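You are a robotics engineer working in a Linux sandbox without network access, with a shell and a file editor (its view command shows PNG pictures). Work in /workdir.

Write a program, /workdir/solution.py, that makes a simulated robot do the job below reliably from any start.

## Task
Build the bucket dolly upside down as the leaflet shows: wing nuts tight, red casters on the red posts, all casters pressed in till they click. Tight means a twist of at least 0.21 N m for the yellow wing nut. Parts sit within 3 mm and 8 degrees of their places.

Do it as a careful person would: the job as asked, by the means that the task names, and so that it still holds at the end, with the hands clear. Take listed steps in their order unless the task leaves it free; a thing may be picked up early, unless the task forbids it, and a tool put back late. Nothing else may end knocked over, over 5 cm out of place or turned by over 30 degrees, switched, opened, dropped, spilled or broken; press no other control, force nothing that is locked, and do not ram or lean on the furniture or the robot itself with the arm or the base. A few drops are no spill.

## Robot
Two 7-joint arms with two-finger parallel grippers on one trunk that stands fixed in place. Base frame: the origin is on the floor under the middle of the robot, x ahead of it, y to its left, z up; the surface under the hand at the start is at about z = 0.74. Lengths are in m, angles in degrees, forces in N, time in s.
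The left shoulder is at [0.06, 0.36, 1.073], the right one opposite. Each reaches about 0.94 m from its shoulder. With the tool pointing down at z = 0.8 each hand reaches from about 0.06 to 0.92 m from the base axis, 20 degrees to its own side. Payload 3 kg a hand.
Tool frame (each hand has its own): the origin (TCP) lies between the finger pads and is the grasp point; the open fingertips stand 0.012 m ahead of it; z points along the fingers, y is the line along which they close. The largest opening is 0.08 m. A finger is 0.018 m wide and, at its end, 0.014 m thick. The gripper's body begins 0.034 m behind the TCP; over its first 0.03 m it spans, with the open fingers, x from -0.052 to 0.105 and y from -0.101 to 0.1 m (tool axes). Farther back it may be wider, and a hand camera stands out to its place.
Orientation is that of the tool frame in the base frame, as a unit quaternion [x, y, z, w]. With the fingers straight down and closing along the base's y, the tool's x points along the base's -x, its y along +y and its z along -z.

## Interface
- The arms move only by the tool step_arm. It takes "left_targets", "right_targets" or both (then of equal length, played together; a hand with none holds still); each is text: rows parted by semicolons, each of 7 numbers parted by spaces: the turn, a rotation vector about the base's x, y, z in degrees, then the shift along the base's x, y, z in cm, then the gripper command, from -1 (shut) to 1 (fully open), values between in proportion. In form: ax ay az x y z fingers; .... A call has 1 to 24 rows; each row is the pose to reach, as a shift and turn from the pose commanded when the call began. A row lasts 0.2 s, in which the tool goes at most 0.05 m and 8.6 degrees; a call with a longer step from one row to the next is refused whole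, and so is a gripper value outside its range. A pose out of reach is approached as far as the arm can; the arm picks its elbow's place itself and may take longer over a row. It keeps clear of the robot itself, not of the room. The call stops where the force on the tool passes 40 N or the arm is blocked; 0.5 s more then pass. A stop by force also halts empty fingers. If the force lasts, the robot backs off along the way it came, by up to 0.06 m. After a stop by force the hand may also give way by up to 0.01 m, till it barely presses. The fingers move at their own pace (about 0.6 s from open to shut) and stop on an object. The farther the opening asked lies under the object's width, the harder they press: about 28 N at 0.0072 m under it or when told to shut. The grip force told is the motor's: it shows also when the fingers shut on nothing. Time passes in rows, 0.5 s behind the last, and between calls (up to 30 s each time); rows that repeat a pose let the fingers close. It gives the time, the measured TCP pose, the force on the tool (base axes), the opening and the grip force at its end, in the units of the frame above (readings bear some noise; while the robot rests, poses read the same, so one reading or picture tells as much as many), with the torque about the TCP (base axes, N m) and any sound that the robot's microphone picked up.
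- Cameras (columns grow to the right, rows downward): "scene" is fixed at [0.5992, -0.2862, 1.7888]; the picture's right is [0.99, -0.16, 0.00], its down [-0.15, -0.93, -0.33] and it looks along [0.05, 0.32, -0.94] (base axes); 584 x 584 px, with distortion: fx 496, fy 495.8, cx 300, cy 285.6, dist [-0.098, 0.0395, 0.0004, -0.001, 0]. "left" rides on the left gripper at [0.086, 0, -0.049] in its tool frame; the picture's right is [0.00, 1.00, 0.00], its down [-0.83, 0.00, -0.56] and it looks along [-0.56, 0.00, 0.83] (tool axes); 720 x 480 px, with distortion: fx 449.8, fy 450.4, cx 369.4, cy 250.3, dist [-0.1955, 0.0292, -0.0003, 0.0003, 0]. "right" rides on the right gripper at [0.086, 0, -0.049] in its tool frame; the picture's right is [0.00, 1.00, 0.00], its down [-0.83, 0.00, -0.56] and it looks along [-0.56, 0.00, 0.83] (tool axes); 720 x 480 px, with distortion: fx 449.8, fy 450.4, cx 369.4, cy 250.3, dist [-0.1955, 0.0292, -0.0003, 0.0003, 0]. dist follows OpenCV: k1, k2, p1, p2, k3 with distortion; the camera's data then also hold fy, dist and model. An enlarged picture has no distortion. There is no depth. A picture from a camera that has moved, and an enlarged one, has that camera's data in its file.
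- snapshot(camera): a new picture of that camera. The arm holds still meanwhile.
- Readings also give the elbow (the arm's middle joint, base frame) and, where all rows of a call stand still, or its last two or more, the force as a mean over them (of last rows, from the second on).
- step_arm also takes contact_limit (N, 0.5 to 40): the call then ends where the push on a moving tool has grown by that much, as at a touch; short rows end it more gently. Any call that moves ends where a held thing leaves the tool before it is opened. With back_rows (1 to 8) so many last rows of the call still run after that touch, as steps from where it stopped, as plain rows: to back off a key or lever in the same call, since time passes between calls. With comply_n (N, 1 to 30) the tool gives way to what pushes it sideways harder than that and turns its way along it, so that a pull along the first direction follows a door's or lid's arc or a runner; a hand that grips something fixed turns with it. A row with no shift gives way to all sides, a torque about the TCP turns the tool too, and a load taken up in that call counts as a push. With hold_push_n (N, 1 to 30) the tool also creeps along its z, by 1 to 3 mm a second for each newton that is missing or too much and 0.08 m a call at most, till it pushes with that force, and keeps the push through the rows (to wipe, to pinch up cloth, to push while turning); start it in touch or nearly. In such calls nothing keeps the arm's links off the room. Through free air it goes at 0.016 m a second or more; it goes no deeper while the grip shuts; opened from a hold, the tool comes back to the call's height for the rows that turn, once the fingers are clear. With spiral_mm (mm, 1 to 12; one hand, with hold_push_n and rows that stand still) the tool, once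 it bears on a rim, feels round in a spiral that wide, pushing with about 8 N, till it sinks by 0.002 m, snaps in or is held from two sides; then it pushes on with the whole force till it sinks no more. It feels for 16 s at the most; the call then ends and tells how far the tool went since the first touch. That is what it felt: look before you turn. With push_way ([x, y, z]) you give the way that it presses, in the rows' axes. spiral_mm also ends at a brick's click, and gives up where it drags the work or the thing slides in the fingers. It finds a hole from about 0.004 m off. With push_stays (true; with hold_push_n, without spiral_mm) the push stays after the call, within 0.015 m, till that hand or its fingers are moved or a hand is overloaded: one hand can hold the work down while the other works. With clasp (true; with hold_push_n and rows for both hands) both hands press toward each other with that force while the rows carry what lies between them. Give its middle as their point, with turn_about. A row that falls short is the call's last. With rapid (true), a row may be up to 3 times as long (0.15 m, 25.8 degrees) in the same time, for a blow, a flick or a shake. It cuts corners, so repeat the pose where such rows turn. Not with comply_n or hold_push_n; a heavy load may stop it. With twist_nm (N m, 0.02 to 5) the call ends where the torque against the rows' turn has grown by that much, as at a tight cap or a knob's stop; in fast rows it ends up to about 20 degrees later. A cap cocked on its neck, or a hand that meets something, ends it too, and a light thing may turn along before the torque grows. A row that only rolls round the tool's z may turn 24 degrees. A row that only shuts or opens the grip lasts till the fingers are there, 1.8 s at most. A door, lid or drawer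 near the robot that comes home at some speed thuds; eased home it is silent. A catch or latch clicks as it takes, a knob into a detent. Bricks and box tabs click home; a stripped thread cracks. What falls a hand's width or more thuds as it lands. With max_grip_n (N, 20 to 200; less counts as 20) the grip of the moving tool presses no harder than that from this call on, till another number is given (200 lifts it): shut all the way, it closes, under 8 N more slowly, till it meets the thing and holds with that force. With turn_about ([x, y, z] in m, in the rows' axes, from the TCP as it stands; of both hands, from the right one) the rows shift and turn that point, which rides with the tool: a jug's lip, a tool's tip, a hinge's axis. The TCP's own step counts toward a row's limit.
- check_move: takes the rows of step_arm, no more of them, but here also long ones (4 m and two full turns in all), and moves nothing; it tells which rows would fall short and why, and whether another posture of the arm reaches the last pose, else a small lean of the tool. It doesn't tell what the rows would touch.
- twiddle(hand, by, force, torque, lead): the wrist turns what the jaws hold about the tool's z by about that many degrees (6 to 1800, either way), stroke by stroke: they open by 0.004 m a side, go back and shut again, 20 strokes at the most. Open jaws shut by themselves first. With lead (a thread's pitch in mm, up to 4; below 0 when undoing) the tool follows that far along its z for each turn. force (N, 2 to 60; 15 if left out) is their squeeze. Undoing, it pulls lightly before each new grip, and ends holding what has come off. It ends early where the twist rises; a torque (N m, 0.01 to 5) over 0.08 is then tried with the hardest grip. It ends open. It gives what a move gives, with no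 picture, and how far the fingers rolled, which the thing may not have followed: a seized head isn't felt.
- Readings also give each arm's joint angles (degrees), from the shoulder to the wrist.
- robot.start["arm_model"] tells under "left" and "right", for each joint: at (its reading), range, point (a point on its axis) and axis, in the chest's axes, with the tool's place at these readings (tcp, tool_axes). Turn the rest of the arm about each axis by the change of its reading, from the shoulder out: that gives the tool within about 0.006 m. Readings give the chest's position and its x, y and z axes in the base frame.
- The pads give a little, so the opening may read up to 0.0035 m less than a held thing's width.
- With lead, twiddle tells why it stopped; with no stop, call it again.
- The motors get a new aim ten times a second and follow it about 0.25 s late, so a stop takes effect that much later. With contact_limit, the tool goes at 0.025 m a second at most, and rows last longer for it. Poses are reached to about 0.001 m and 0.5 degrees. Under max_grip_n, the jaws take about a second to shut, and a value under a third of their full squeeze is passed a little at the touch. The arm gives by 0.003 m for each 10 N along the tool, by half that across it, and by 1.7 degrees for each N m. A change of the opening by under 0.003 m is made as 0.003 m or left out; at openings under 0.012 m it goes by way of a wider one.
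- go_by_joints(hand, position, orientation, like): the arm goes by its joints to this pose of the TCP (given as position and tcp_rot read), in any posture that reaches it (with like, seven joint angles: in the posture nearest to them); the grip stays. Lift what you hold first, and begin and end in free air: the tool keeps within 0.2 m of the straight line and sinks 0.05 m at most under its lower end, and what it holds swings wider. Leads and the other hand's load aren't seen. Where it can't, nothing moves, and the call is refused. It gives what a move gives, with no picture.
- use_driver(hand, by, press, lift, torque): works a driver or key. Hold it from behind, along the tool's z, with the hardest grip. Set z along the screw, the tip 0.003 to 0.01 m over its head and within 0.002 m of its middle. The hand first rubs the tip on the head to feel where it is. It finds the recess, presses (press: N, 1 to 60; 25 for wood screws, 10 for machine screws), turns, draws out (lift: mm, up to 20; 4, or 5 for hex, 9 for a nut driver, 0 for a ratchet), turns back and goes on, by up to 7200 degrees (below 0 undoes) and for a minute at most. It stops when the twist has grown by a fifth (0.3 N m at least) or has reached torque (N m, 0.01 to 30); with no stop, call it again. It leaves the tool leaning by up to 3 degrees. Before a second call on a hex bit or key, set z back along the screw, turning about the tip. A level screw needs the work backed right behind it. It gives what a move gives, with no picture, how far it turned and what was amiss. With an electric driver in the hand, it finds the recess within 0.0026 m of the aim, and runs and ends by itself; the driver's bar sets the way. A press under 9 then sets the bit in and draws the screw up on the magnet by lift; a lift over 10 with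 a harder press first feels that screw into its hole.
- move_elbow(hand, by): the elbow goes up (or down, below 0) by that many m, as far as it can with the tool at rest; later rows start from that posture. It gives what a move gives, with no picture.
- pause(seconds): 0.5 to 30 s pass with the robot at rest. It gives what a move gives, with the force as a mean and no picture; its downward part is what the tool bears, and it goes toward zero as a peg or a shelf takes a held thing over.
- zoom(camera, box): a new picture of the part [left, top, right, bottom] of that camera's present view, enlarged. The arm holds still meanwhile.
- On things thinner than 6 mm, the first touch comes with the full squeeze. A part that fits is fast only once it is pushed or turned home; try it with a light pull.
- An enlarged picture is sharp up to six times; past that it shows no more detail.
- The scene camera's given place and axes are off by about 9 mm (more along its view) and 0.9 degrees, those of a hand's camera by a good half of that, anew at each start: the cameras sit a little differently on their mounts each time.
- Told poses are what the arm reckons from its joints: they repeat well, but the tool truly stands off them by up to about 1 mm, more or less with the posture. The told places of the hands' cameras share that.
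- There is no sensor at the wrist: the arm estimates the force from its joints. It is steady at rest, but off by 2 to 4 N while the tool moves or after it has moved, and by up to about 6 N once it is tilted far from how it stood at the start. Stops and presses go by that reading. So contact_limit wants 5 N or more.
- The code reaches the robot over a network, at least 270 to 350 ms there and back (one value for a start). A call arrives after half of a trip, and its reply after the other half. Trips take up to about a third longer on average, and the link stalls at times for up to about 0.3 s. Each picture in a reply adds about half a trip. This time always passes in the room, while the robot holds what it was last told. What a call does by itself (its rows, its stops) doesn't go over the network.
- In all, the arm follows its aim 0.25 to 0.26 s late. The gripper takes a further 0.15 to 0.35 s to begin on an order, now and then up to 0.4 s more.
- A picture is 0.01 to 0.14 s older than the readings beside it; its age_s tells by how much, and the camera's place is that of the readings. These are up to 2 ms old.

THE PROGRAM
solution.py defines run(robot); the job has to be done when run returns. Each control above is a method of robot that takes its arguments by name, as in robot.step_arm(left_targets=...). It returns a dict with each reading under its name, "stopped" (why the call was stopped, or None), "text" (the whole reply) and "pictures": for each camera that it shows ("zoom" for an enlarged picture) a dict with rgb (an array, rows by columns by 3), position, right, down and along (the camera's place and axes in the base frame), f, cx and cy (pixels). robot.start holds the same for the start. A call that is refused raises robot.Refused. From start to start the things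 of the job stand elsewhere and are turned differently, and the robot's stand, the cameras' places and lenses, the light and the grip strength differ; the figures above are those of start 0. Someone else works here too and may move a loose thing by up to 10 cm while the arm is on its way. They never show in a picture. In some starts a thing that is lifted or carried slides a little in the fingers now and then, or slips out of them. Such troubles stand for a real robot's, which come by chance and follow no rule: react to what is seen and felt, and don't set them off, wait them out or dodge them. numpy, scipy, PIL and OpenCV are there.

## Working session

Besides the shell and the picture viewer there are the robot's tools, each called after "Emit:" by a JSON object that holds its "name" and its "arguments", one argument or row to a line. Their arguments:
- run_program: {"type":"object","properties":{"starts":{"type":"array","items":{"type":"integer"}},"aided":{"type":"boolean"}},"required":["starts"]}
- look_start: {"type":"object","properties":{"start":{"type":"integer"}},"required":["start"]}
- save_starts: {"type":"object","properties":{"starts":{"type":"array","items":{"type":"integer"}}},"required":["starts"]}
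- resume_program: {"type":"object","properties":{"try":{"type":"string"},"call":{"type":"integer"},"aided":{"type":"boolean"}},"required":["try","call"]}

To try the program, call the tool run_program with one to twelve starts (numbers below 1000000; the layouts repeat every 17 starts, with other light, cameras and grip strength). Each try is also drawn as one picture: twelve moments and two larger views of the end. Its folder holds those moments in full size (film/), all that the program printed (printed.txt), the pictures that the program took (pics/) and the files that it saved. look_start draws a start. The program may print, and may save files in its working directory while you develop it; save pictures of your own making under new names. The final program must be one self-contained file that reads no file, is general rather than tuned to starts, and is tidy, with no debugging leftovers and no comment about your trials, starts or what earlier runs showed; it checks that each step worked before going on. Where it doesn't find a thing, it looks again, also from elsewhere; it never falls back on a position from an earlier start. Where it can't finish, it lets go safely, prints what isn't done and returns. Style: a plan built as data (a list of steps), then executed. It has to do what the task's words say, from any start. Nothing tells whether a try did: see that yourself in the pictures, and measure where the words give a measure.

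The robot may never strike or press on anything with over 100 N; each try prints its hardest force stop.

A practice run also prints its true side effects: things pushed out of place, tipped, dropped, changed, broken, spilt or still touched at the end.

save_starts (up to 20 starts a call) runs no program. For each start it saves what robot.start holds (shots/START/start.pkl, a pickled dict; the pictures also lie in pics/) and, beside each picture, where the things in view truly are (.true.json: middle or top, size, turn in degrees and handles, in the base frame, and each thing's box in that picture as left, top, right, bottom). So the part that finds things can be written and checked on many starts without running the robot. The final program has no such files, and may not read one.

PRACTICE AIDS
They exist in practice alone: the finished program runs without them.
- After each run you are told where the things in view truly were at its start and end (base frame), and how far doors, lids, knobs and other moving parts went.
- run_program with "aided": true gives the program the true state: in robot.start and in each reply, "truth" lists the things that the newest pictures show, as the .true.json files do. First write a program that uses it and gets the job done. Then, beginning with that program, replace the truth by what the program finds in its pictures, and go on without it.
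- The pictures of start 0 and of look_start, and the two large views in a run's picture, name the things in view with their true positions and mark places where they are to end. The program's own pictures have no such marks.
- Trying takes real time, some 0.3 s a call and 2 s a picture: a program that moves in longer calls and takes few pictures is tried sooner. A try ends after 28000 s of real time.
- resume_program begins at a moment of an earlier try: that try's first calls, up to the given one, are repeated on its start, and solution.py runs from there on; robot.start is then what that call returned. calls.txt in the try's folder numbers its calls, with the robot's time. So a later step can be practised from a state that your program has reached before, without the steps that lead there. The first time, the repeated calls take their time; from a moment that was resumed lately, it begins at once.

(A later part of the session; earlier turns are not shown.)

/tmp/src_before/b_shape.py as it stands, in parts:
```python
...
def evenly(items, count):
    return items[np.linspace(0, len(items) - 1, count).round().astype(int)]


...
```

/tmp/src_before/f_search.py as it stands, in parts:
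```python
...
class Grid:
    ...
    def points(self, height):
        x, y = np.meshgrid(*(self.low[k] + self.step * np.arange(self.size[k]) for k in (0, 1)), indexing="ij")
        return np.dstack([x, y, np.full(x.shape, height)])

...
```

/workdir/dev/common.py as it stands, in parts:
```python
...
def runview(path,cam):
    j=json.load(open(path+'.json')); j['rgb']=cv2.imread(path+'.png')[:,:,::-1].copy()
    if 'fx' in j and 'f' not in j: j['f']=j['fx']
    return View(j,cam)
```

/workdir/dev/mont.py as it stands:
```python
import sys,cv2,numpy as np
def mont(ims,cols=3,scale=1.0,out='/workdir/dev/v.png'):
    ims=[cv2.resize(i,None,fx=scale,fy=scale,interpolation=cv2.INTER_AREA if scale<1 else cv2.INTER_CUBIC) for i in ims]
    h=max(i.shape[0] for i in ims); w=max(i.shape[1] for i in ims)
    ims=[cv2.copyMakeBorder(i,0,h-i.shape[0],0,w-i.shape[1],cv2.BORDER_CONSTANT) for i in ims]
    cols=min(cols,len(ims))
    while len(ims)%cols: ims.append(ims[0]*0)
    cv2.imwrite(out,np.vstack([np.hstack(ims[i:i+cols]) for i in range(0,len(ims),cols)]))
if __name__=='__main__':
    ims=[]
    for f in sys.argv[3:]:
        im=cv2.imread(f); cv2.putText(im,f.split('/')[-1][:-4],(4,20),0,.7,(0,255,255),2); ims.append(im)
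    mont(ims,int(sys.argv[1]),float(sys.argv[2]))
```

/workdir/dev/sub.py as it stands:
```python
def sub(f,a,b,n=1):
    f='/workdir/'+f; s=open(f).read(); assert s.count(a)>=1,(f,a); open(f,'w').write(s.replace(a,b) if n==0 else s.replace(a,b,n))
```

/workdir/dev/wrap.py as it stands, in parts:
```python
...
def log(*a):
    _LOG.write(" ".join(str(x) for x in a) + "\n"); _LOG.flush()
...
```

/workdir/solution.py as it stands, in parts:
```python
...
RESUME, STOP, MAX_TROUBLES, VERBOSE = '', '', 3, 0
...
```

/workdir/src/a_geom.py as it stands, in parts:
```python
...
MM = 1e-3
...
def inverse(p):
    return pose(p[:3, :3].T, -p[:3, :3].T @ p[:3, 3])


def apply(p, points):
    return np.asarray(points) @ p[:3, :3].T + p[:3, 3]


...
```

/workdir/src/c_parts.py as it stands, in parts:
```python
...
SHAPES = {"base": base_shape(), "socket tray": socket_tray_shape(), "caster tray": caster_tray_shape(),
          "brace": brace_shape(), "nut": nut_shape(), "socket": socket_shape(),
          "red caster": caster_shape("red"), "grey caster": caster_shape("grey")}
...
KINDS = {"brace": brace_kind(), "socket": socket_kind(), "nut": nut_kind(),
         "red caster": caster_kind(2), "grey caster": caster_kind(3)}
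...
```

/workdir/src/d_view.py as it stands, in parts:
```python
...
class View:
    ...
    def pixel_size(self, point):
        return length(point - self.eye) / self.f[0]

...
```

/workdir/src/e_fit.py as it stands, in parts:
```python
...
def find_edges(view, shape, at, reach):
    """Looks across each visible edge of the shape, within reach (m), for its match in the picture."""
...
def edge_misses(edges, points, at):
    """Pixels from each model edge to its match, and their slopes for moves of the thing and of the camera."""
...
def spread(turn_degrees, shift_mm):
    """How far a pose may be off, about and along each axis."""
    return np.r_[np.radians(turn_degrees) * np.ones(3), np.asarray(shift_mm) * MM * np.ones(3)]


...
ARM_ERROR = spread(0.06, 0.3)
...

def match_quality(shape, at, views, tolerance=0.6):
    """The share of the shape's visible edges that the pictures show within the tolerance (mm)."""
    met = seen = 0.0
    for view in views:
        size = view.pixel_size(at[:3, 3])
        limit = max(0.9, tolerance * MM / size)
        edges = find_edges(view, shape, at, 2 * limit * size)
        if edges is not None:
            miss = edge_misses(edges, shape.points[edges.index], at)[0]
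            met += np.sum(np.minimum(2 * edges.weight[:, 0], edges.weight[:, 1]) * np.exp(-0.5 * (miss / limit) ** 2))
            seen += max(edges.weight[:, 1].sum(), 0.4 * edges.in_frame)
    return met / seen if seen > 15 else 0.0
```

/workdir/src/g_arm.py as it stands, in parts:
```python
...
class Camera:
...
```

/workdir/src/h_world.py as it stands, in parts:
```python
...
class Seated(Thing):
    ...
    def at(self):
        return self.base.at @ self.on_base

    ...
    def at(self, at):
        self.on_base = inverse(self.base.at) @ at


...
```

```bash
cd /workdir; cat > dev/lg.sh <<'E'
#!/bin/bash
# lg.sh run from_call to_call [grep -v pattern]
awk -v a=${2:-0} -v b=${3:-99999} '{ if (match($0,/#[0-9]+/)) n=substr($0,RSTART+1,RLENGTH-1)+0; else if (match($0,/call [0-9]+/)) n=substr($0,RSTART+5,RLENGTH-5)+0; if (n>=a && n<=b) print }' /workdir/runs/$1/log.txt | sed "s/; the commanded pose is now the measured one//; s/'contact_limit'/cl/; s/stopped in row/STOP/" | grep -v "zoom\|snapshot\|go_b . 1 {'hand': '[a-z]*', 'like'" | grep -v "${4:-XXXX}" | cut -c1-${W:-210}
E
chmod +x dev/lg.sh; dev/lg.sh 019_start1 85 400 "review\|  sits wing\|hold_push_n': 21.0}   p\|cl: 8.0}   p" | awk '/== drop/{d=1} /== stand/{d=0} {if(!d || /TROUBLE|==|REFUSED|STOP|sits/) print}'
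```

```text
  seen nut q 0.93 [726.0, 287.3, 743.9] yaw -180.0 tilt 0.2 err [0.1, 0.3, 0.0] t0 hand yaw 0.3
  pick nut c1.4 w16/25 l (0.726,0.287,0.765) lean 0@161 tw 51 bend 37 sl 128 part [726.0, 287.3, 743.9] yaw -180.0 tilt 0.2 [0s]
  grasped w 0.0146 f 38.6 joints [-5.0, 47.0, 12.0, 96.0, -15.0, 38.0, 15.0]
  place wing nut 3 c1.2 l (0.618,-0.103,0.803) lean 0@-104 tw 83 bend 48 sl 80 t0 [0s]
  held q 0.53 turn [0.1, 0.2, -0.5] shift [-0.3, -0.0, -0.6] err [0.8, -0.4, -0.2] t0 joints [27.0, 49.0, 17.0, 82.0, -17.0, 51.0, 47.0]
  place wing nut 3 c0.2 l (0.617,-0.103,0.802) lean 0@16 tw 83 bend 47 sl 80 t0 [0s]
  seen nut q 0.86 [617.4, -103.1, 787.9] yaw 178.5 tilt 0.2 err [0.4, -0.1, 0.1] t0 hand yaw -1.8
== tighten the wing nuts [call 96, t 223, real 495, cpu 54]
  room left -228 72
  seen nut q 0.84 [706.1, -55.1, 788.0] yaw 178.3 tilt 0.2 err [1.1, -0.1, 0.2] t0 hand yaw -1.5
  seen nut q 0.92 [706.3, -55.0, 785.0] yaw -178.0 tilt 0.2 err [0.3, -0.0, 0.2] t0 hand yaw 178.5
  seen nut q 0.92 [706.9, -56.3, 783.2] yaw -178.8 tilt 0.3 err [-0.1, -0.2, 0.3] t0 hand yaw -177.8
  seen nut q 0.94 [706.7, -56.1, 782.8] yaw -179.1 tilt 0.2 err [0.7, -0.1, -0.1] t0 hand yaw -179.0
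  seen nut q 0.89 [708.5, -57.2, 782.0] yaw 157.3 tilt 0.0 err [0.5, -0.2, 0.1] t0 hand yaw 142.3
    #141 step l 17 {'twist_nm': 0.3, 'hold_push_n': 21.0} STOP 3 (left hand): the torque grew by the amount asked  p [0.7097, -0.0582, 0.8014] yaw -36.2 F [-1.3, 1.8, 2.3] Tz -0.06 w 0.0146
    #142 step l 5 {'twist_nm': 0.5, 'hold_push_n': 21.0} STOP 5 (left hand): the torque grew by the amount asked  p [0.7123, -0.0603, 0.8015] yaw -49.1 F [-3.0, -0.6, 0.7] Tz 0.27 w 0.0146
  seen nut q 0.87 [711.4, -59.0, 782.0] yaw -26.5 tilt 0.1 err [0.4, -0.0, 0.2] t0 hand yaw -49.2
== tighten the wing nuts [call 145, t 337, real 785, cpu 59]
  room left -228 72
  seen nut q 0.89 [626.9, -5.0, 788.0] yaw -78.8 tilt 0.2 err [-0.1, -1.0, 0.1] t0 hand yaw -78.3
  seen nut q 0.90 [627.7, -6.1, 787.5] yaw 142.2 tilt 0.2 err [-0.3, -0.1, -0.4] t0 hand yaw 142.0
  seen nut q 0.91 [628.9, -5.5, 784.5] yaw 145.4 tilt 0.2 err [-0.1, 0.5, -0.3] t0 hand yaw 142.4
  seen nut q 0.89 [629.1, -4.7, 782.6] yaw 149.6 tilt 0.1 err [0.1, 0.3, -0.2] t0 hand yaw 145.3
  seen nut q 0.89 [630.3, -5.8, 782.1] yaw 143.3 tilt 0.1 err [0.3, 0.2, -0.7] t0 hand yaw 142.5
    #190 step l 16 {'twist_nm': 0.3, 'hold_push_n': 21.0} STOP 11 (left hand): the torque grew by the amount asked  p [0.6313, -0.0082, 0.8015] yaw -144.4 F [-1.9, -0.4, 4.4] Tz -0.07 w 0.0146
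    #191 step l 5 {'twist_nm': 0.5, 'hold_push_n': 21.0} STOP 5 (left hand): the torque grew by the amount asked  p [0.6342, -0.009, 0.8014] yaw -157.0 F [-2.5, 0.7, 3.2] Tz -0.01 w 0.0149
  seen nut q 0.90 [635.5, -7.9, 782.3] yaw -126.9 tilt 0.1 err [0.4, 0.1, 0.4] t0 hand yaw -157.0
== tighten the wing nuts [call 194, t 451, real 1103, cpu 64]
  room left -235 65
  seen nut q 0.77 [623.3, -107.6, 788.0] yaw 172.5 tilt 0.0 err [0.3, 0.4, 0.1] t0 hand yaw -7.6
  seen nut q 0.92 [621.8, -107.7, 785.1] yaw -162.6 tilt 0.2 err [-0.2, 0.3, -0.8] t0 hand yaw 172.6
  seen nut q 0.93 [618.8, -109.3, 782.7] yaw -160.6 tilt 0.1 err [-0.2, -0.3, -0.2] t0 hand yaw -162.7
  seen nut q 0.82 [619.0, -109.2, 779.6] yaw 152.2 tilt 0.2 err [-0.9, 1.8, -2.3] t0 hand yaw 135.3
    #233 step l 17 {'twist_nm': 0.3, 'hold_push_n': 21.0} STOP 3 (left hand): the torque grew by the amount asked  p [0.6203, -0.1114, 0.7973] yaw -44.4 F [-1.5, 0.4, 0.5] Tz -0.02 w 0.0149
  TROUBLE the nut isn't where it was
== get clear [call 237, t 563, real 1376, cpu 69]
== find the parts [call 239, t 567, real 1379, cpu 69]
== tighten the wing nuts [call 244, t 571, real 1397, cpu 75]
  room right -81 219
  seen nut q 0.51 [624.4, -113.1, 775.5] yaw -31.4 tilt 2.5 err [2.1, -0.3, -6.3] t0 hand yaw 146.8
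    #253 step r 19 {'twist_nm': 0.3, 'hold_push_n': 21.0} STOP 3 (right hand): the torque grew by the amount asked  p [0.6273, -0.1147, 0.795] yaw 125.0 F [0.7, -0.2, 1.9] Tz 0.0 w 0.0149
    #254 step r 5 {'twist_nm': 0.5, 'hold_push_n': 21.0} STOP 5 (right hand): the torque grew by the amount asked  p [0.6279, -0.1138, 0.7949] yaw 112.8 F [-1.4, -0.9, 4.7] Tz 0.1 w 0.0149
  seen nut q 0.24 [628.5, -109.4, 775.7] yaw 140.8 tilt 0.0 err [2.5, -0.4, -6.2] t0 hand yaw 112.8
== drop the sockets into the posts [call 257, t 602, real 1454, cpu 78]
    #264 step_arm REFUSED row 1 steps farther than a row can; nothing moved
  TROUBLE row 1 steps farther than a row can; nothing moved
== get clear [call 264, t 614, real 1474, cpu 79]
== drop the sockets into the posts [call 266, t 617, real 1479, cpu 79]
  sits socket 2 True [0.4, -0.1, -0.0] yaw 103.3 tilt 0.1
== drop the sockets into the posts [call 273, t 626, real 1502, cpu 81]
  sits socket 3 True [-0.0, -0.2, -0.0] yaw 104.2 tilt 0.1
== drop the sockets into the posts [call 287, t 656, real 1555, cpu 82]
  sits socket 4 True [-0.3, 0.2, -0.1] yaw 90.2 tilt 0.1
== drop the sockets into the posts [call 300, t 678, real 1601, cpu 84]
  sits socket 5 True [-0.1, 0.1, 0.2] yaw 104.2 tilt 0.2
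== drop the sockets into the posts [call 313, t 705, real 1655, cpu 91]
  sits socket 1 True [0.0, -0.1, 0.0] yaw 134.5 tilt 0.4
== stand the casters in the sockets, red on red [call 326, t 732, real 1717, cpu 95]
  pick grey caster c2.5 w30/39 r (0.603,-0.293,0.810) lean 0@-30 tw -35 bend 27 sl 258 part [603.5, -284.5, 774.4] yaw -93.2 tilt 0.2 [1s]
  seen grey caster q 0.88 [603.7, -284.4, 774.3] yaw -93.5 tilt 0.3 err [0.0, -0.3, 0.4] t0 hand yaw 86.5
  pick grey caster c0.8 w30/39 r (0.603,-0.293,0.810) lean 0@-29 tw -34 bend 27 sl 258 part [603.7, -284.4, 774.3] yaw -93.5 tilt 0.3 [0s]
  grasped w 0.0304 f 39.3 joints [12.0, 26.0, -5.0, 127.0, 5.0, 27.0, -83.0]
  place caster 1 c1.6 r (0.795,-0.097,0.851) lean 0@-103 tw -16 bend 62 sl 27 t0 [0s]
  held q 0.92 turn [-0.2, 0.0, -0.3] shift [-0.2, 0.2, 0.1] err [-0.6, -0.2, 0.0] t0 joints [22.0, 56.0, -3.0, 58.0, 3.0, 66.0, -62.0]
  place caster 1 c0.7 r (0.795,-0.096,0.850) lean 0@-17 tw -15 bend 62 sl 27 t0 [0s]
  seen grey caster q 0.86 [796.8, -86.9, 815.6] yaw -100.1 tilt 0.2 err [-0.2, -0.7, -0.3] t0 hand yaw 79.7
  sits caster 1 True [0.2, 0.3, 1.6] yaw -0.6 tilt 0.2
== stand the casters in the sockets, red on red [call 341, t 766, real 1779, cpu 98]
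  pick grey caster c2.4 w30/39 r (0.795,-0.306,0.811) lean 0@-62 tw -37 bend 50 sl 68 part [795.8, -297.0, 774.9] yaw -93.2 tilt 0.4 [1s]
  seen grey caster q 0.85 [795.1, -295.5, 774.5] yaw -93.2 tilt 0.4 err [-0.5, -0.3, 0.7] t0 hand yaw 87.0
  pick grey caster c1.6 w30/39 r (0.795,-0.304,0.811) lean 0@-100 tw -37 bend 50 sl 68 part [795.1, -295.5, 774.5] yaw -93.2 tilt 0.4 [0s]
  grasped w 0.0304 f 39.3 joints [7.0, 53.0, -4.0, 77.0, 3.0, 50.0, -84.0]
  place caster 2 c2.0 r (0.725,0.047,0.850) lean 0@-106 tw -4 bend 62 sl 28 t0 [0s]
  held q 0.88 turn [-0.0, -0.5, 0.2] shift [0.0, -0.0, -0.5] err [-0.2, 0.3, 0.2] t1 joints [32.0, 56.0, -1.0, 58.0, 1.0, 66.0, -50.0]
  place caster 2 c1.0 r (0.724,0.047,0.850) lean 1@-96 tw -4 bend 63 sl 27 t0 [0s]
  seen grey caster q 0.83 [726.5, 54.6, 815.5] yaw -100.0 tilt 0.1 err [-0.4, -0.2, -0.4] t0 hand yaw 80.2
  sits caster 2 True [0.1, 0.4, 1.3] yaw -0.3 tilt 0.1
== stand the casters in the sockets, red on red [call 354, t 789, real 1832, cpu 102]
  pick grey caster c2.6 w30/39 r (0.731,-0.300,0.810) lean 0@123 tw -37 bend 41 sl 131 part [731.2, -291.3, 774.2] yaw -93.3 tilt 0.2 [0s]
  seen grey caster q 0.88 [731.6, -291.2, 774.2] yaw -93.4 tilt 0.1 err [-0.1, -0.2, 0.3] t0 hand yaw 86.7
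  pick grey caster c1.6 w30/39 r (0.731,-0.300,0.810) lean 0@65 tw -37 bend 41 sl 131 part [731.6, -291.2, 774.2] yaw -93.4 tilt 0.1 [0s]
  grasped w 0.0304 f 38.8 joints [9.0, 42.0, -4.0, 97.0, 5.0, 41.0, -85.0]
  place caster 5 c2.2 r (0.682,-0.207,0.851) lean 0@-106 tw -21 bend 41 sl 167 t0 [0s]
  held q 0.86 turn [-0.2, 0.2, -0.1] shift [0.4, 0.1, 0.3] err [0.2, -0.4, 0.2] t0 joints [19.0, 28.0, -5.0, 107.0, 4.0, 45.0, -69.0]
  place caster 5 c1.6 r (0.682,-0.206,0.851) lean 0@32 tw -21 bend 40 sl 168 t0 [0s]
  seen grey caster q 0.88 [683.4, -198.2, 815.8] yaw -99.7 tilt 0.1 err [-0.5, 0.0, -0.1] t0 hand yaw 80.4
  sits caster 5 True [-0.1, 0.3, 1.3] yaw 0.0 tilt 0.1
== stand the casters in the sockets, red on red [call 367, t 813, real 1885, cpu 108]
  pick red caster c3.4 w30/39 r (0.859,-0.308,0.810) lean 0@-51 tw -38 bend 67 sl 5 part [859.2, -298.8, 774.3] yaw -93.4 tilt 0.2 [0s]
  seen red caster q 0.89 [859.3, -298.7, 774.0] yaw -93.3 tilt 0.2 err [-0.4, 0.4, 0.2] t0 hand yaw 86.4
  pick red caster c2.7 w30/39 r (0.859,-0.308,0.810) lean 0@-81 tw -38 bend 67 sl 5 part [859.3, -298.7, 774.0] yaw -93.3 tilt 0.2 [0s]
  grasped w 0.0304 f 38.8 joints [6.0, 73.0, -4.0, 40.0, 5.0, 68.0, -84.0]
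  place caster 3 c2.8 r (0.569,0.024,0.850) lean 0@-105 tw 2 bend 40 sl 169 t0 [0s]
  held q 0.88 turn [0.3, -13.3, -0.1] shift [-8.5, -0.2, -1.0] err [0.5, 5.1, 1.5] t3 joints [38.0, 28.0, -1.0, 108.0, 1.0, 45.0, -44.0]
  place caster 3 c2.5 r (0.568,0.023,0.852) lean 13@-101 tw 10 bend 57 sl 132 t0 [0s]
  held q 0.88 turn [-0.0, 0.2, 0.0] shift [0.1, -0.0, 0.1] err [0.5, 5.1, 0.3] t17 joints [43.0, 32.0, -4.0, 97.0, -7.0, 61.0, -37.0]
  place caster 3 c2.0 r (0.568,0.024,0.852) lean 13@-101 tw 10 bend 56 sl 133 t0 [0s]
    #379 step r 6 {cl: 8.0} STOP 5 (right hand): the force on the tool changed by as much as was asked; the commanded pose now l  p [0.5679, 0.0242, 0.8733] yaw 79.9 F [0.1, 0.6, -1.3] Tz -0.01 w 0.0304
    #380 step r 4 {cl: 8.0} STOP 4 (right hand): the force on the tool changed by as much as was asked; the commanded pose now l  p [0.5677, 0.0237, 0.8601] yaw 80.0 F [2.7, 2.2, -0.5] Tz -0.06 w 0.0304
    #381 step r 2 {cl: 8.0} STOP 2 (right hand): the force on the tool changed by as much as was asked; the commanded pose now l  p [0.5682, 0.0236, 0.8602] yaw 79.9 F [1.9, 1.6, 0.4] Tz 0.0 w 0.0304
    #383 step r 4 {}  thud, thud p [0.5704, 0.0389, 0.9289] yaw 80.0 F [-0.4, 1.1, -1.5] Tz 0.04 w 0.0403
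  seek red caster 1 [] [2s]
  TROUBLE the red caster isn't where it was
== get clear [call 384, t 844, real 1950, cpu 115]
== find the parts [call 386, t 850, real 1955, cpu 115]
  seek red caster 1 [] [4s]
== stand the casters in the sockets, red on red [call 391, t 854, real 1980, cpu 128]
  pick red caster c9.9 w50/59 r (0.694,-0.365,0.761) lean 21@-81 tw -7 bend 36 sl 159 part [727.0, -386.5, 753.3] yaw -143.8 tilt 78.5 [2s]
  seen red caster q 0.91 [726.9, -386.2, 755.2] yaw -143.4 tilt 79.0 err [-0.3, 0.4, -0.5] t79 hand yaw 86.5
  pick red caster c7.9 w50/59 r (0.694,-0.365,0.762) lean 22@-81 tw -6 bend 36 sl 160 part [726.9, -386.2, 755.2] yaw -143.4 tilt 79.0 [0s]
    #395 step r 7 {cl: 8.0} STOP 7 (right hand): the force on the tool changed by as much as was asked; the commanded pose now l  p [0.6946, -0.3603, 0.7721] yaw 86.8 F [0.3, 1.1, -0.7] Tz -0.08 w 0.0594
  grasped w 0.0497 f 38.9 joints [22.0, 45.0, -20.0, 107.0, -15.0, 31.0, -65.0]
  place caster 3 c7.5 r (0.558,0.034,0.852) lean 60@94 tw -49 bend 52 sl 201 t0 [0s]
    #399 step_arm REFUSED row 14 steps farther than a row can; nothing moved
  TROUBLE row 14 steps farther than a row can; nothing moved
stopped
end [call 399, t 885, real 2012, cpu 130]
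```

```bash
cd /workdir/dev; ls ../runs/019_start1/ov | tail -8; ./lg.sh 019_start8 255 400 "review\|  sits wing\|hold_push_n': 21.0}   p\|cl: 8.0}   p" | awk '/== drop/{d=1} /== stand/{d=0} {if(!d || /TROUBLE|==|REFUSED|STOP|sits/) print}'; OMP_NUM_THREADS=1 python mont.py 2 0.8 $(ls ../runs/019_start1/ov/*.jpg | tail -7 | head -1) $(ls ../runs/019_start1/ov/*.jpg | tail -4 | head -3)
```

```text
0354.jpg
0356.jpg
0362.jpg
0367.jpg
0369.jpg
0375.jpg
0377.jpg
0393.jpg
== drop the sockets into the posts [call 255, t 613, real 1511, cpu 80]
  sits socket 2 True [-0.5, -0.0, -0.2] yaw 104.4 tilt 0.1
== drop the sockets into the posts [call 262, t 623, real 1539, cpu 83]
  sits socket 4 True [-1.3, 0.0, 0.0] yaw 104.6 tilt 0.1
== drop the sockets into the posts [call 275, t 646, real 1585, cpu 86]
    #282 step_arm REFUSED row 15 steps farther than a row can; nothing moved
  TROUBLE row 15 steps farther than a row can; nothing moved
== get clear [call 282, t 658, real 1607, cpu 88]
== drop the sockets into the posts [call 284, t 661, real 1612, cpu 88]
  sits socket 3 True [-0.4, -0.2, 0.2] yaw 133.2 tilt 0.2
== drop the sockets into the posts [call 291, t 672, real 1640, cpu 91]
    #298 step_arm REFUSED row 16 steps farther than a row can; nothing moved
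  TROUBLE row 16 steps farther than a row can; nothing moved
== get clear [call 298, t 684, real 1659, cpu 92]
== drop the sockets into the posts [call 300, t 687, real 1666, cpu 92]
  sits socket 5 True [-0.6, -0.3, -0.2] yaw 134.5 tilt 0.0
== drop the sockets into the posts [call 307, t 698, real 1699, cpu 94]
    #317 step l 5 {cl: 8.0} STOP 3 (left hand): the force on the tool changed by as much as was asked; the commanded pose now li  p [0.8471, 0.078, 0.84] yaw -54.0 F [-0.4, -1.0, 1.9] Tz 0.23 w 0.0248
    #318 step l 4 {cl: 8.0} STOP 3 (left hand): the force on the tool changed by as much as was asked; the commanded pose now li  p [0.8472, 0.0778, 0.8397] yaw -54.0 F [-1.2, -0.4, 1.8] Tz 0.15 w 0.0248
  sits socket 1 True [-0.1, -0.7, 0.4] yaw 103.8 tilt 0.6
== stand the casters in the sockets, red on red [call 322, t 746, real 1963, cpu 101]
  pick grey caster c2.6 w30/39 l (0.652,-0.196,0.810) lean 10@-88 tw -8 bend 55 sl 16 part [652.5, -187.4, 774.0] yaw -89.9 tilt 0.3 [1s]
  seen grey caster q 0.85 [651.7, -186.9, 774.1] yaw -89.6 tilt 0.3 err [-0.3, 0.2, 0.3] t0 hand yaw -89.9
  pick grey caster c1.2 w30/39 l (0.652,-0.195,0.810) lean 10@-89 tw -8 bend 54 sl 17 part [651.7, -186.9, 774.1] yaw -89.6 tilt 0.3 [0s]
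  grasped w 0.0303 f 41.5 joints [29.0, 71.0, 26.0, 50.0, -20.0, 56.0, -43.0]
  place caster 5 c1.7 l (0.737,-0.044,0.850) lean 10@-85 tw -16 bend 53 sl 38 t0 [0s]
  held q 0.89 turn [0.1, 0.7, 0.2] shift [0.3, 0.1, -0.3] err [-0.3, 0.5, 0.2] t0 joints [12.0, 57.0, 28.0, 64.0, -18.0, 58.0, -49.0]
  place caster 5 c1.1 l (0.736,-0.045,0.850) lean 11@-85 tw -17 bend 53 sl 40 t0 [0s]
  seen grey caster q 0.88 [735.7, -36.4, 815.6] yaw -84.6 tilt 0.1 err [-0.2, 0.7, -0.2] t0 hand yaw -84.7
  sits caster 5 True [0.3, 0.0, 1.7] yaw 15.4 tilt 0.1
== stand the casters in the sockets, red on red [call 335, t 771, real 2005, cpu 106]
  pick grey caster c6.2 w30/39 r (0.844,-0.198,0.810) lean 30@90 tw -56 bend 62 sl 15 part [843.8, -187.1, 774.3] yaw -89.9 tilt 0.3 [0s]
  seen grey caster q 0.78 [844.2, -186.4, 774.6] yaw -90.0 tilt 0.2 err [0.1, 0.7, 0.7] t0 hand yaw 89.9
  pick grey caster c4.5 w30/39 r (0.844,-0.197,0.810) lean 30@90 tw -55 bend 62 sl 14 part [844.2, -186.4, 774.6] yaw -90.0 tilt 0.2 [0s]
  grasped w 0.0303 f 40.7 joints [4.0, 69.0, 3.0, 50.0, 31.0, 62.0, -100.0]
  place a cup c6.2 r (0.652,-0.197,0.809) lean 30@90 tw -76 bend 39 sl 190 t0 [2s]
  held q 0.91 turn [0.1, 0.6, -0.0] shift [0.1, -0.0, -0.4] err [0.1, 0.6, 0.7] t0 joints [6.0, 29.0, 5.0, 114.0, 45.0, 41.0, -116.0]
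  place caster 1 c4.0 r (0.841,0.071,0.849) lean 31@20 tw 59 bend 37 sl 2 t0 [0s]
  held q 0.85 turn [-0.1, 0.7, 0.0] shift [0.4, 0.0, -0.1] err [0.2, 0.6, 0.7] t1 joints [39.0, 72.0, -22.0, 42.0, 20.0, 38.0, 5.0]
  place caster 1 c2.4 r (0.841,0.070,0.850) lean 31@20 tw 60 bend 35 sl 4 t0 [0s]
  seen grey caster q 0.72 [851.0, 74.3, 816.0] yaw -160.2 tilt 0.1 err [0.6, 0.6, 0.2] t0 hand yaw 19.9
  sits caster 1 True [-0.1, 0.3, 1.6] yaw -60.2 tilt 0.1
== stand the casters in the sockets, red on red [call 351, t 817, real 2078, cpu 116]
  pick grey caster c12.0 w50/59 r (0.820,-0.277,0.759) lean 1@-43 tw -55 bend 52 sl 36 part [782.1, -267.8, 754.3] yaw 57.1 tilt 89.3 [4s]
  seen grey caster q 0.81 [782.6, -267.2, 755.3] yaw 57.2 tilt 90.1 err [1.0, -0.2, -0.7] t90 hand yaw 107.2
  pick grey caster c11.3 w50/59 r (0.820,-0.276,0.759) lean 0@139 tw -56 bend 53 sl 34 part [782.6, -267.2, 755.3] yaw 57.2 tilt 90.1 [0s]
    #355 step r 7 {cl: 8.0} STOP 5 (right hand): the force on the tool changed by as much as was asked; the commanded pose now l  p [0.8206, -0.2758, 0.7823] yaw 107.2 F [0.6, 0.6, 0.4] Tz -0.1 w 0.0596
    #356 step r 5 {cl: 8.0} STOP 3 (right hand): the force on the tool changed by as much as was asked; the commanded pose now l  p [0.8205, -0.2754, 0.7823] yaw 107.2 F [1.5, 0.3, 0.2] Tz -0.11 w 0.0596
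  TROUBLE the fingers met something on their way to the grey caster
stopped
end [call 356, t 833, real 2102, cpu 121]
```

View /workdir/dev/v.png

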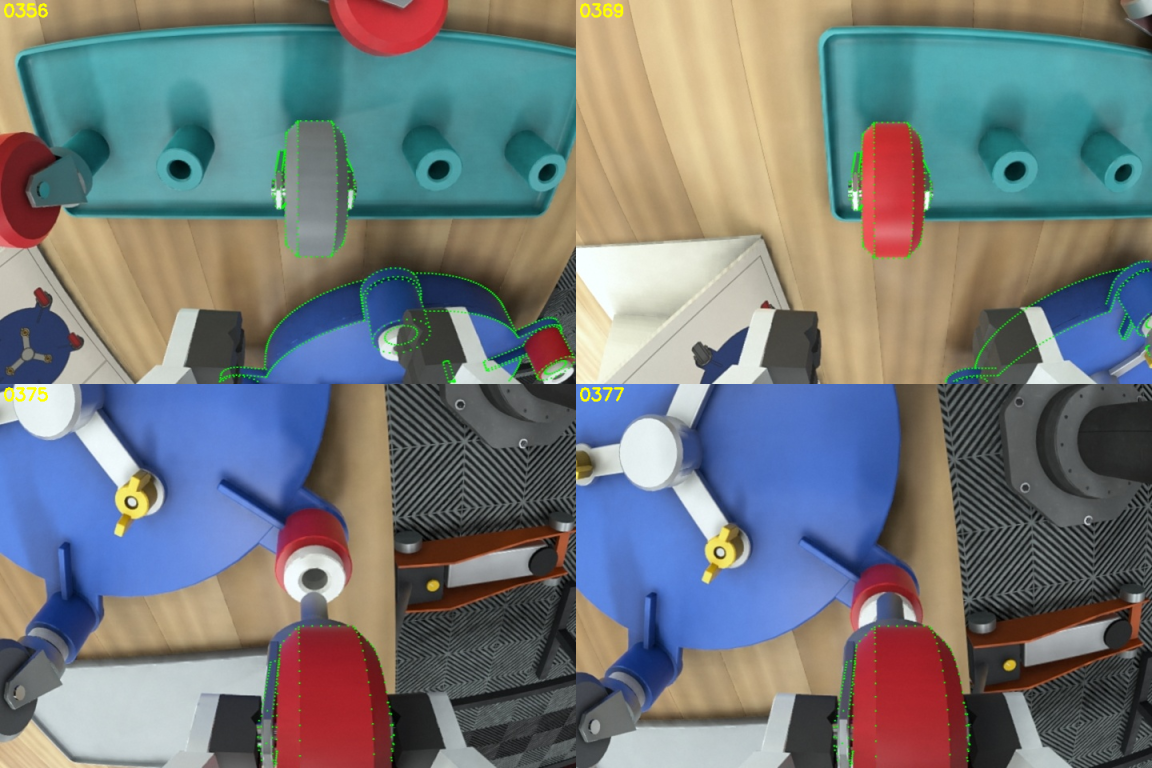

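```bash
cd /workdir/dev; df -h /workdir | tail -1; W=330 ./lg.sh 019_start8 316 321; python - <<'E'
from sub import sub
sub('src/e_fit.py','''def match_quality(shape, at, views, tolerance=0.6):
    """The share of the shape's visible edges that the pictures show within the tolerance (mm)."""
    met = seen = 0.0
    for view in views:
        size = view.pixel_size(at[:3, 3])
        limit = max(0.9, tolerance * MM / size)
        edges = find_edges(view, shape, at, 2 * limit * size)
        if edges is not None:
            miss = edge_misses(edges, shape.points[edges.index], at)[0]
            met += np.sum(np.minimum(2 * edges.weight[:, 0], edges.weight[:, 1]) * np.exp(-0.5 * (miss / limit) ** 2))
            seen += max(edges.weight[:, 1].sum(), 0.4 * edges.in_frame)
    return met / seen if seen > 15 else 0.0
''','''def edge_tally(shape, at, view, tolerance=0.6):
    """How many of the shape's edge points the picture shows within the tolerance (mm), should show, and frames."""
    size = view.pixel_size(at[:3, 3])
    limit = max(0.9, tolerance * MM / size)
    edges = find_edges(view, shape, at, 2 * limit * size)
    if edges is None:
        return 0.0, 0.0, 0
    miss = edge_misses(edges, shape.points[edges.index], at)[0]
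    met = np.minimum(2 * edges.weight[:, 0], edges.weight[:, 1]) * np.exp(-0.5 * (miss / limit) ** 2)
    return met.sum(), edges.weight[:, 1].sum(), edges.in_frame


def match_quality(shape, at, view, tolerance=0.6):
    met, due, framed = edge_tally(shape, at, view, tolerance)
    return met / max(due, 0.4 * framed) if max(due, 0.4 * framed) > 15 else 0.0
''')
import re
for f in ('f_search','h_world','j_job'):
    p=f'/workdir/src/{f}.py'; s=open(p).read(); open(p,'w').write(re.sub(r'(match_quality\([^\[\]]*?)\[view\]',r'\1view',s))
E
grep -n "match_quality" ../src/*.py | cut -c1-170; cat >> common.py <<'E'
import gzip,re
def picfile(run,call):
    L=[l.split() for l in open(f'/workdir/runs/{run}/calls.txt')]; k=[int(l[0]) for l in L if l[-1] in('snapshot','zoom')]
    F=sorted(f[:-4] for f in glob.glob(f'/workdir/runs/{run}/pics/*.png') if not os.path.basename(f).startswith('000'))
    M=[int(m) for m in re.findall(r'#(\d+) (?:snapshot|zoom)',open(f'/workdir/runs/{run}/log.txt').read())]
    return F[len(F)-len(M)+M.index(call)]
def state(run,call):
    n=max(int(os.path.basename(f)[:-3]) for f in glob.glob(f'/workdir/runs/{run}/st/*.gz') if int(os.path.basename(f)[:-3])<=call)
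    return pickle.load(gzip.open(f'/workdir/runs/{run}/st/{n}.gz'))
def callview(run,call):
    f=picfile(run,call); name=f.split('_')[-1]; s=state(run,call)
    cam=Camera(name,ARM_ERROR if name in('left','right') else spread(.02,.1)); cam.mount=s['mounts'][{'left':0,'right':1}.get(name,2)]
    return runview(f,cam)
E
cat > t16.py <<'E'
from common import *
for k,K in KINDS.items():
    pts=evenly(SHAPES[k].points,900); bad=[]
    for g in K.grasps:
        u,v,w=apply(inverse(g.at),pts).T
        b=(np.abs(u)<10*MM)&(w<12.5*MM)
        bad.append((np.abs(v[b]).max()-g.width/2)/MM)
    bad=np.array(bad); print(k,len(bad),np.histogram(bad,[-9,.3,1,2,3,5,8,99])[0])
    if k=='red caster':
        print(bad[:34].round(1)); print(bad[34:34+200].reshape(5,2,20)[:,0].round(0)); print(bad[234:].reshape(6,2,12)[:,0].round(0))
    if k=='nut': print(bad.reshape(3,2,2,-1)[:,:,0].round(0))
    if k=='socket': print(bad.round(0))
E
OMP_NUM_THREADS=1 python t16.py
```

```text
/dev/vda        252G  2.1G   80G   3% /
    #317 step l 5 {cl: 8.0} STOP 3 (left hand): the force on the tool changed by as much as was asked; the commanded pose now li  p [0.8471, 0.078, 0.84] yaw -54.0 F [-0.4, -1.0, 1.9] Tz 0.23 w 0.0248
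    #318 step l 4 {cl: 8.0} STOP 3 (left hand): the force on the tool changed by as much as was asked; the commanded pose now li  p [0.8472, 0.0778, 0.8397] yaw -54.0 F [-1.2, -0.4, 1.8] Tz 0.15 w 0.0248
    #319 step l 3 {'hold_push_n': 8, 'spiral_mm': 4, 'push_way': [0, 0, -1]}   p [0.8466, 0.0779, 0.8202] yaw -55.2 F [1.8, -1.2, 8.5] Tz 0.26 w 0.0248
      TEXT time_s: 742.0 | left_position: [0.8466, 0.0779, 0.8202] | left_tcp_rot: [0.457, 0.874, -0.078, 0.146] | left_ft_force: [1.8, -1.2, 8.5] | left_mean force: [-1.06, -0.61, 8.21] | left_ft_torque: [0.41, -0.22, 0.26] | left_width: 0.0248 | left_gripper_force: 41.1 | left_joint angles: [5.8, 70.1, 23.2, 52.3, -12.0, 45.5,
../src/e_fit.py:125:def match_quality(shape, at, view, tolerance=0.6):
../src/f_search.py:127:    return match_quality(shape, at, view) * min(1.0, 0.3 + colour_match(shape, at, view))
../src/h_world.py:197:        qualities = [match_quality(tray.shape, at, view, 1.0) - 0.015 * (k > 0) for k, at in enumerate(options)]
../src/h_world.py:272:        starts = sorted(starts, key=lambda at: -match_quality(shape, at, view, 1.5))[:3]
../src/j_job.py:98:        if at is None or min(match_quality(base.shape, at, view) for view in views) < 0.35:
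brace 216 [174   6   0   2  10   0  24]
socket 74 [74  0  0  0  0  0  0]
[0. 0. 0. 0. 0. 0. 0. 0. 0. 0. 0. 0. 0. 0. 0. 0. 0. 0. 0. 0. 0. 0. 0. 0. 0. 0. 0. 0. 0. 0. 0. 0. 0. 0. 0. 0. 0. 0. 0. 0. 0. 0. 0. 0. 0. 0. 0. 0. 0. 0. 0. 0. 0. 0. 0. 0. 0. 0. 0. 0. 0. 0. 0. 0. 0. 0.
 0. 0. 0. 0. 0. 0. 0. 0.]
nut 288 [288   0   0   0   0   0   0]
[[[ 0.  0.  0.  0.  0.  0.  0.  0.  0.  0.  0.  0.  0.  0.  0.  0.  0.  0.  0.  0.  0.  0.  0.  0.]
  [ 0.  0.  0.  0.  0.  0.  0.  0.  0. -0.  0.  0.  0. -0.  0.  0.  0.  0.  0.  0.  0.  0.  0.  0.]]

 [[ 0.  0.  0.  0.  0.  0.  0.  0.  0.  0.  0.  0.  0.  0.  0.  0.  0.  0.  0.  0.  0.  0.  0.  0.]
  [ 0.  0.  0.  0.  0.  0.  0.  0.  0. -0.  0.  0.  0. -0.  0.  0.  0.  0.  0.  0.  0.  0.  0.  0.]]

 [[ 0.  0.  0.  0.  0.  0.  0.  0.  0.  0.  0.  0.  0.  0.  0.  0.  0.  0.  0.  0.  0.  0.  0.  0.]
  [ 0.  0.  0.  0.  0.  0.  0.  0.  0. -0.  0.  0.  0. -0.  0.  0.  0.  0.  0.  0.  0.  0.  0.  0.]]]
red caster 378 [278   0   0   0   4  24  72]
[ 0.  0.  0.  0.  0.  0. -0.  0.  0.  0. -0.  0.  0.  0.  0.  0.  0.  0.  0.  0.  0.  0.  0. -0.  0.  0.  0. -0.  0.  0.  0.  0.  0.  0.]
[[20. 20. 20. 20. 20. 20. 20. 20. 20. 20. 20. 20. 20. 20. 20. 20. 20. 20. 20. 20.]
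 [12.  9.  3.  0.  0.  0.  0.  0.  0.  0.  0.  0.  0.  0.  0.  0.  0.  3.  9. 12.]
 [ 0.  0.  0.  0.  0.  0.  0.  0.  0.  0.  0.  0.  0.  0.  0.  0.  0.  0.  0.  0.]
 [ 0.  0.  0.  0.  0.  0.  0.  0.  0.  0.  0.  0.  0.  0.  0.  0.  0.  0.  0.  0.]
 [-0. -0. -0. -0. -0. -0. -0. -0. -0. -0. -0. -0. -0. -0. -0. -0. -0. -0. -0. -0.]]
[[-0. -0. -0. -0.  7. 11. 11.  7. -0. -0. -0. -0.]
 [ 0.  0.  0.  0.  7. 11. 11.  7.  0.  0.  0.  0.]
 [ 0.  0.  0.  0.  7. 11. 11.  7.  0.  0.  0.  0.]
 [ 0.  0.  0.  0.  7. 11. 11.  7.  0.  0.  0.  0.]
 [ 0.  0.  0.  0.  6. 11. 11.  7.  0.  0.  0.  0.]
 [ 0.  0.  0.  0.  7. 11. 11.  7.  0.  0.  0.  0.]]
grey caster 378 [278   0   0   0   4  24  72]
```

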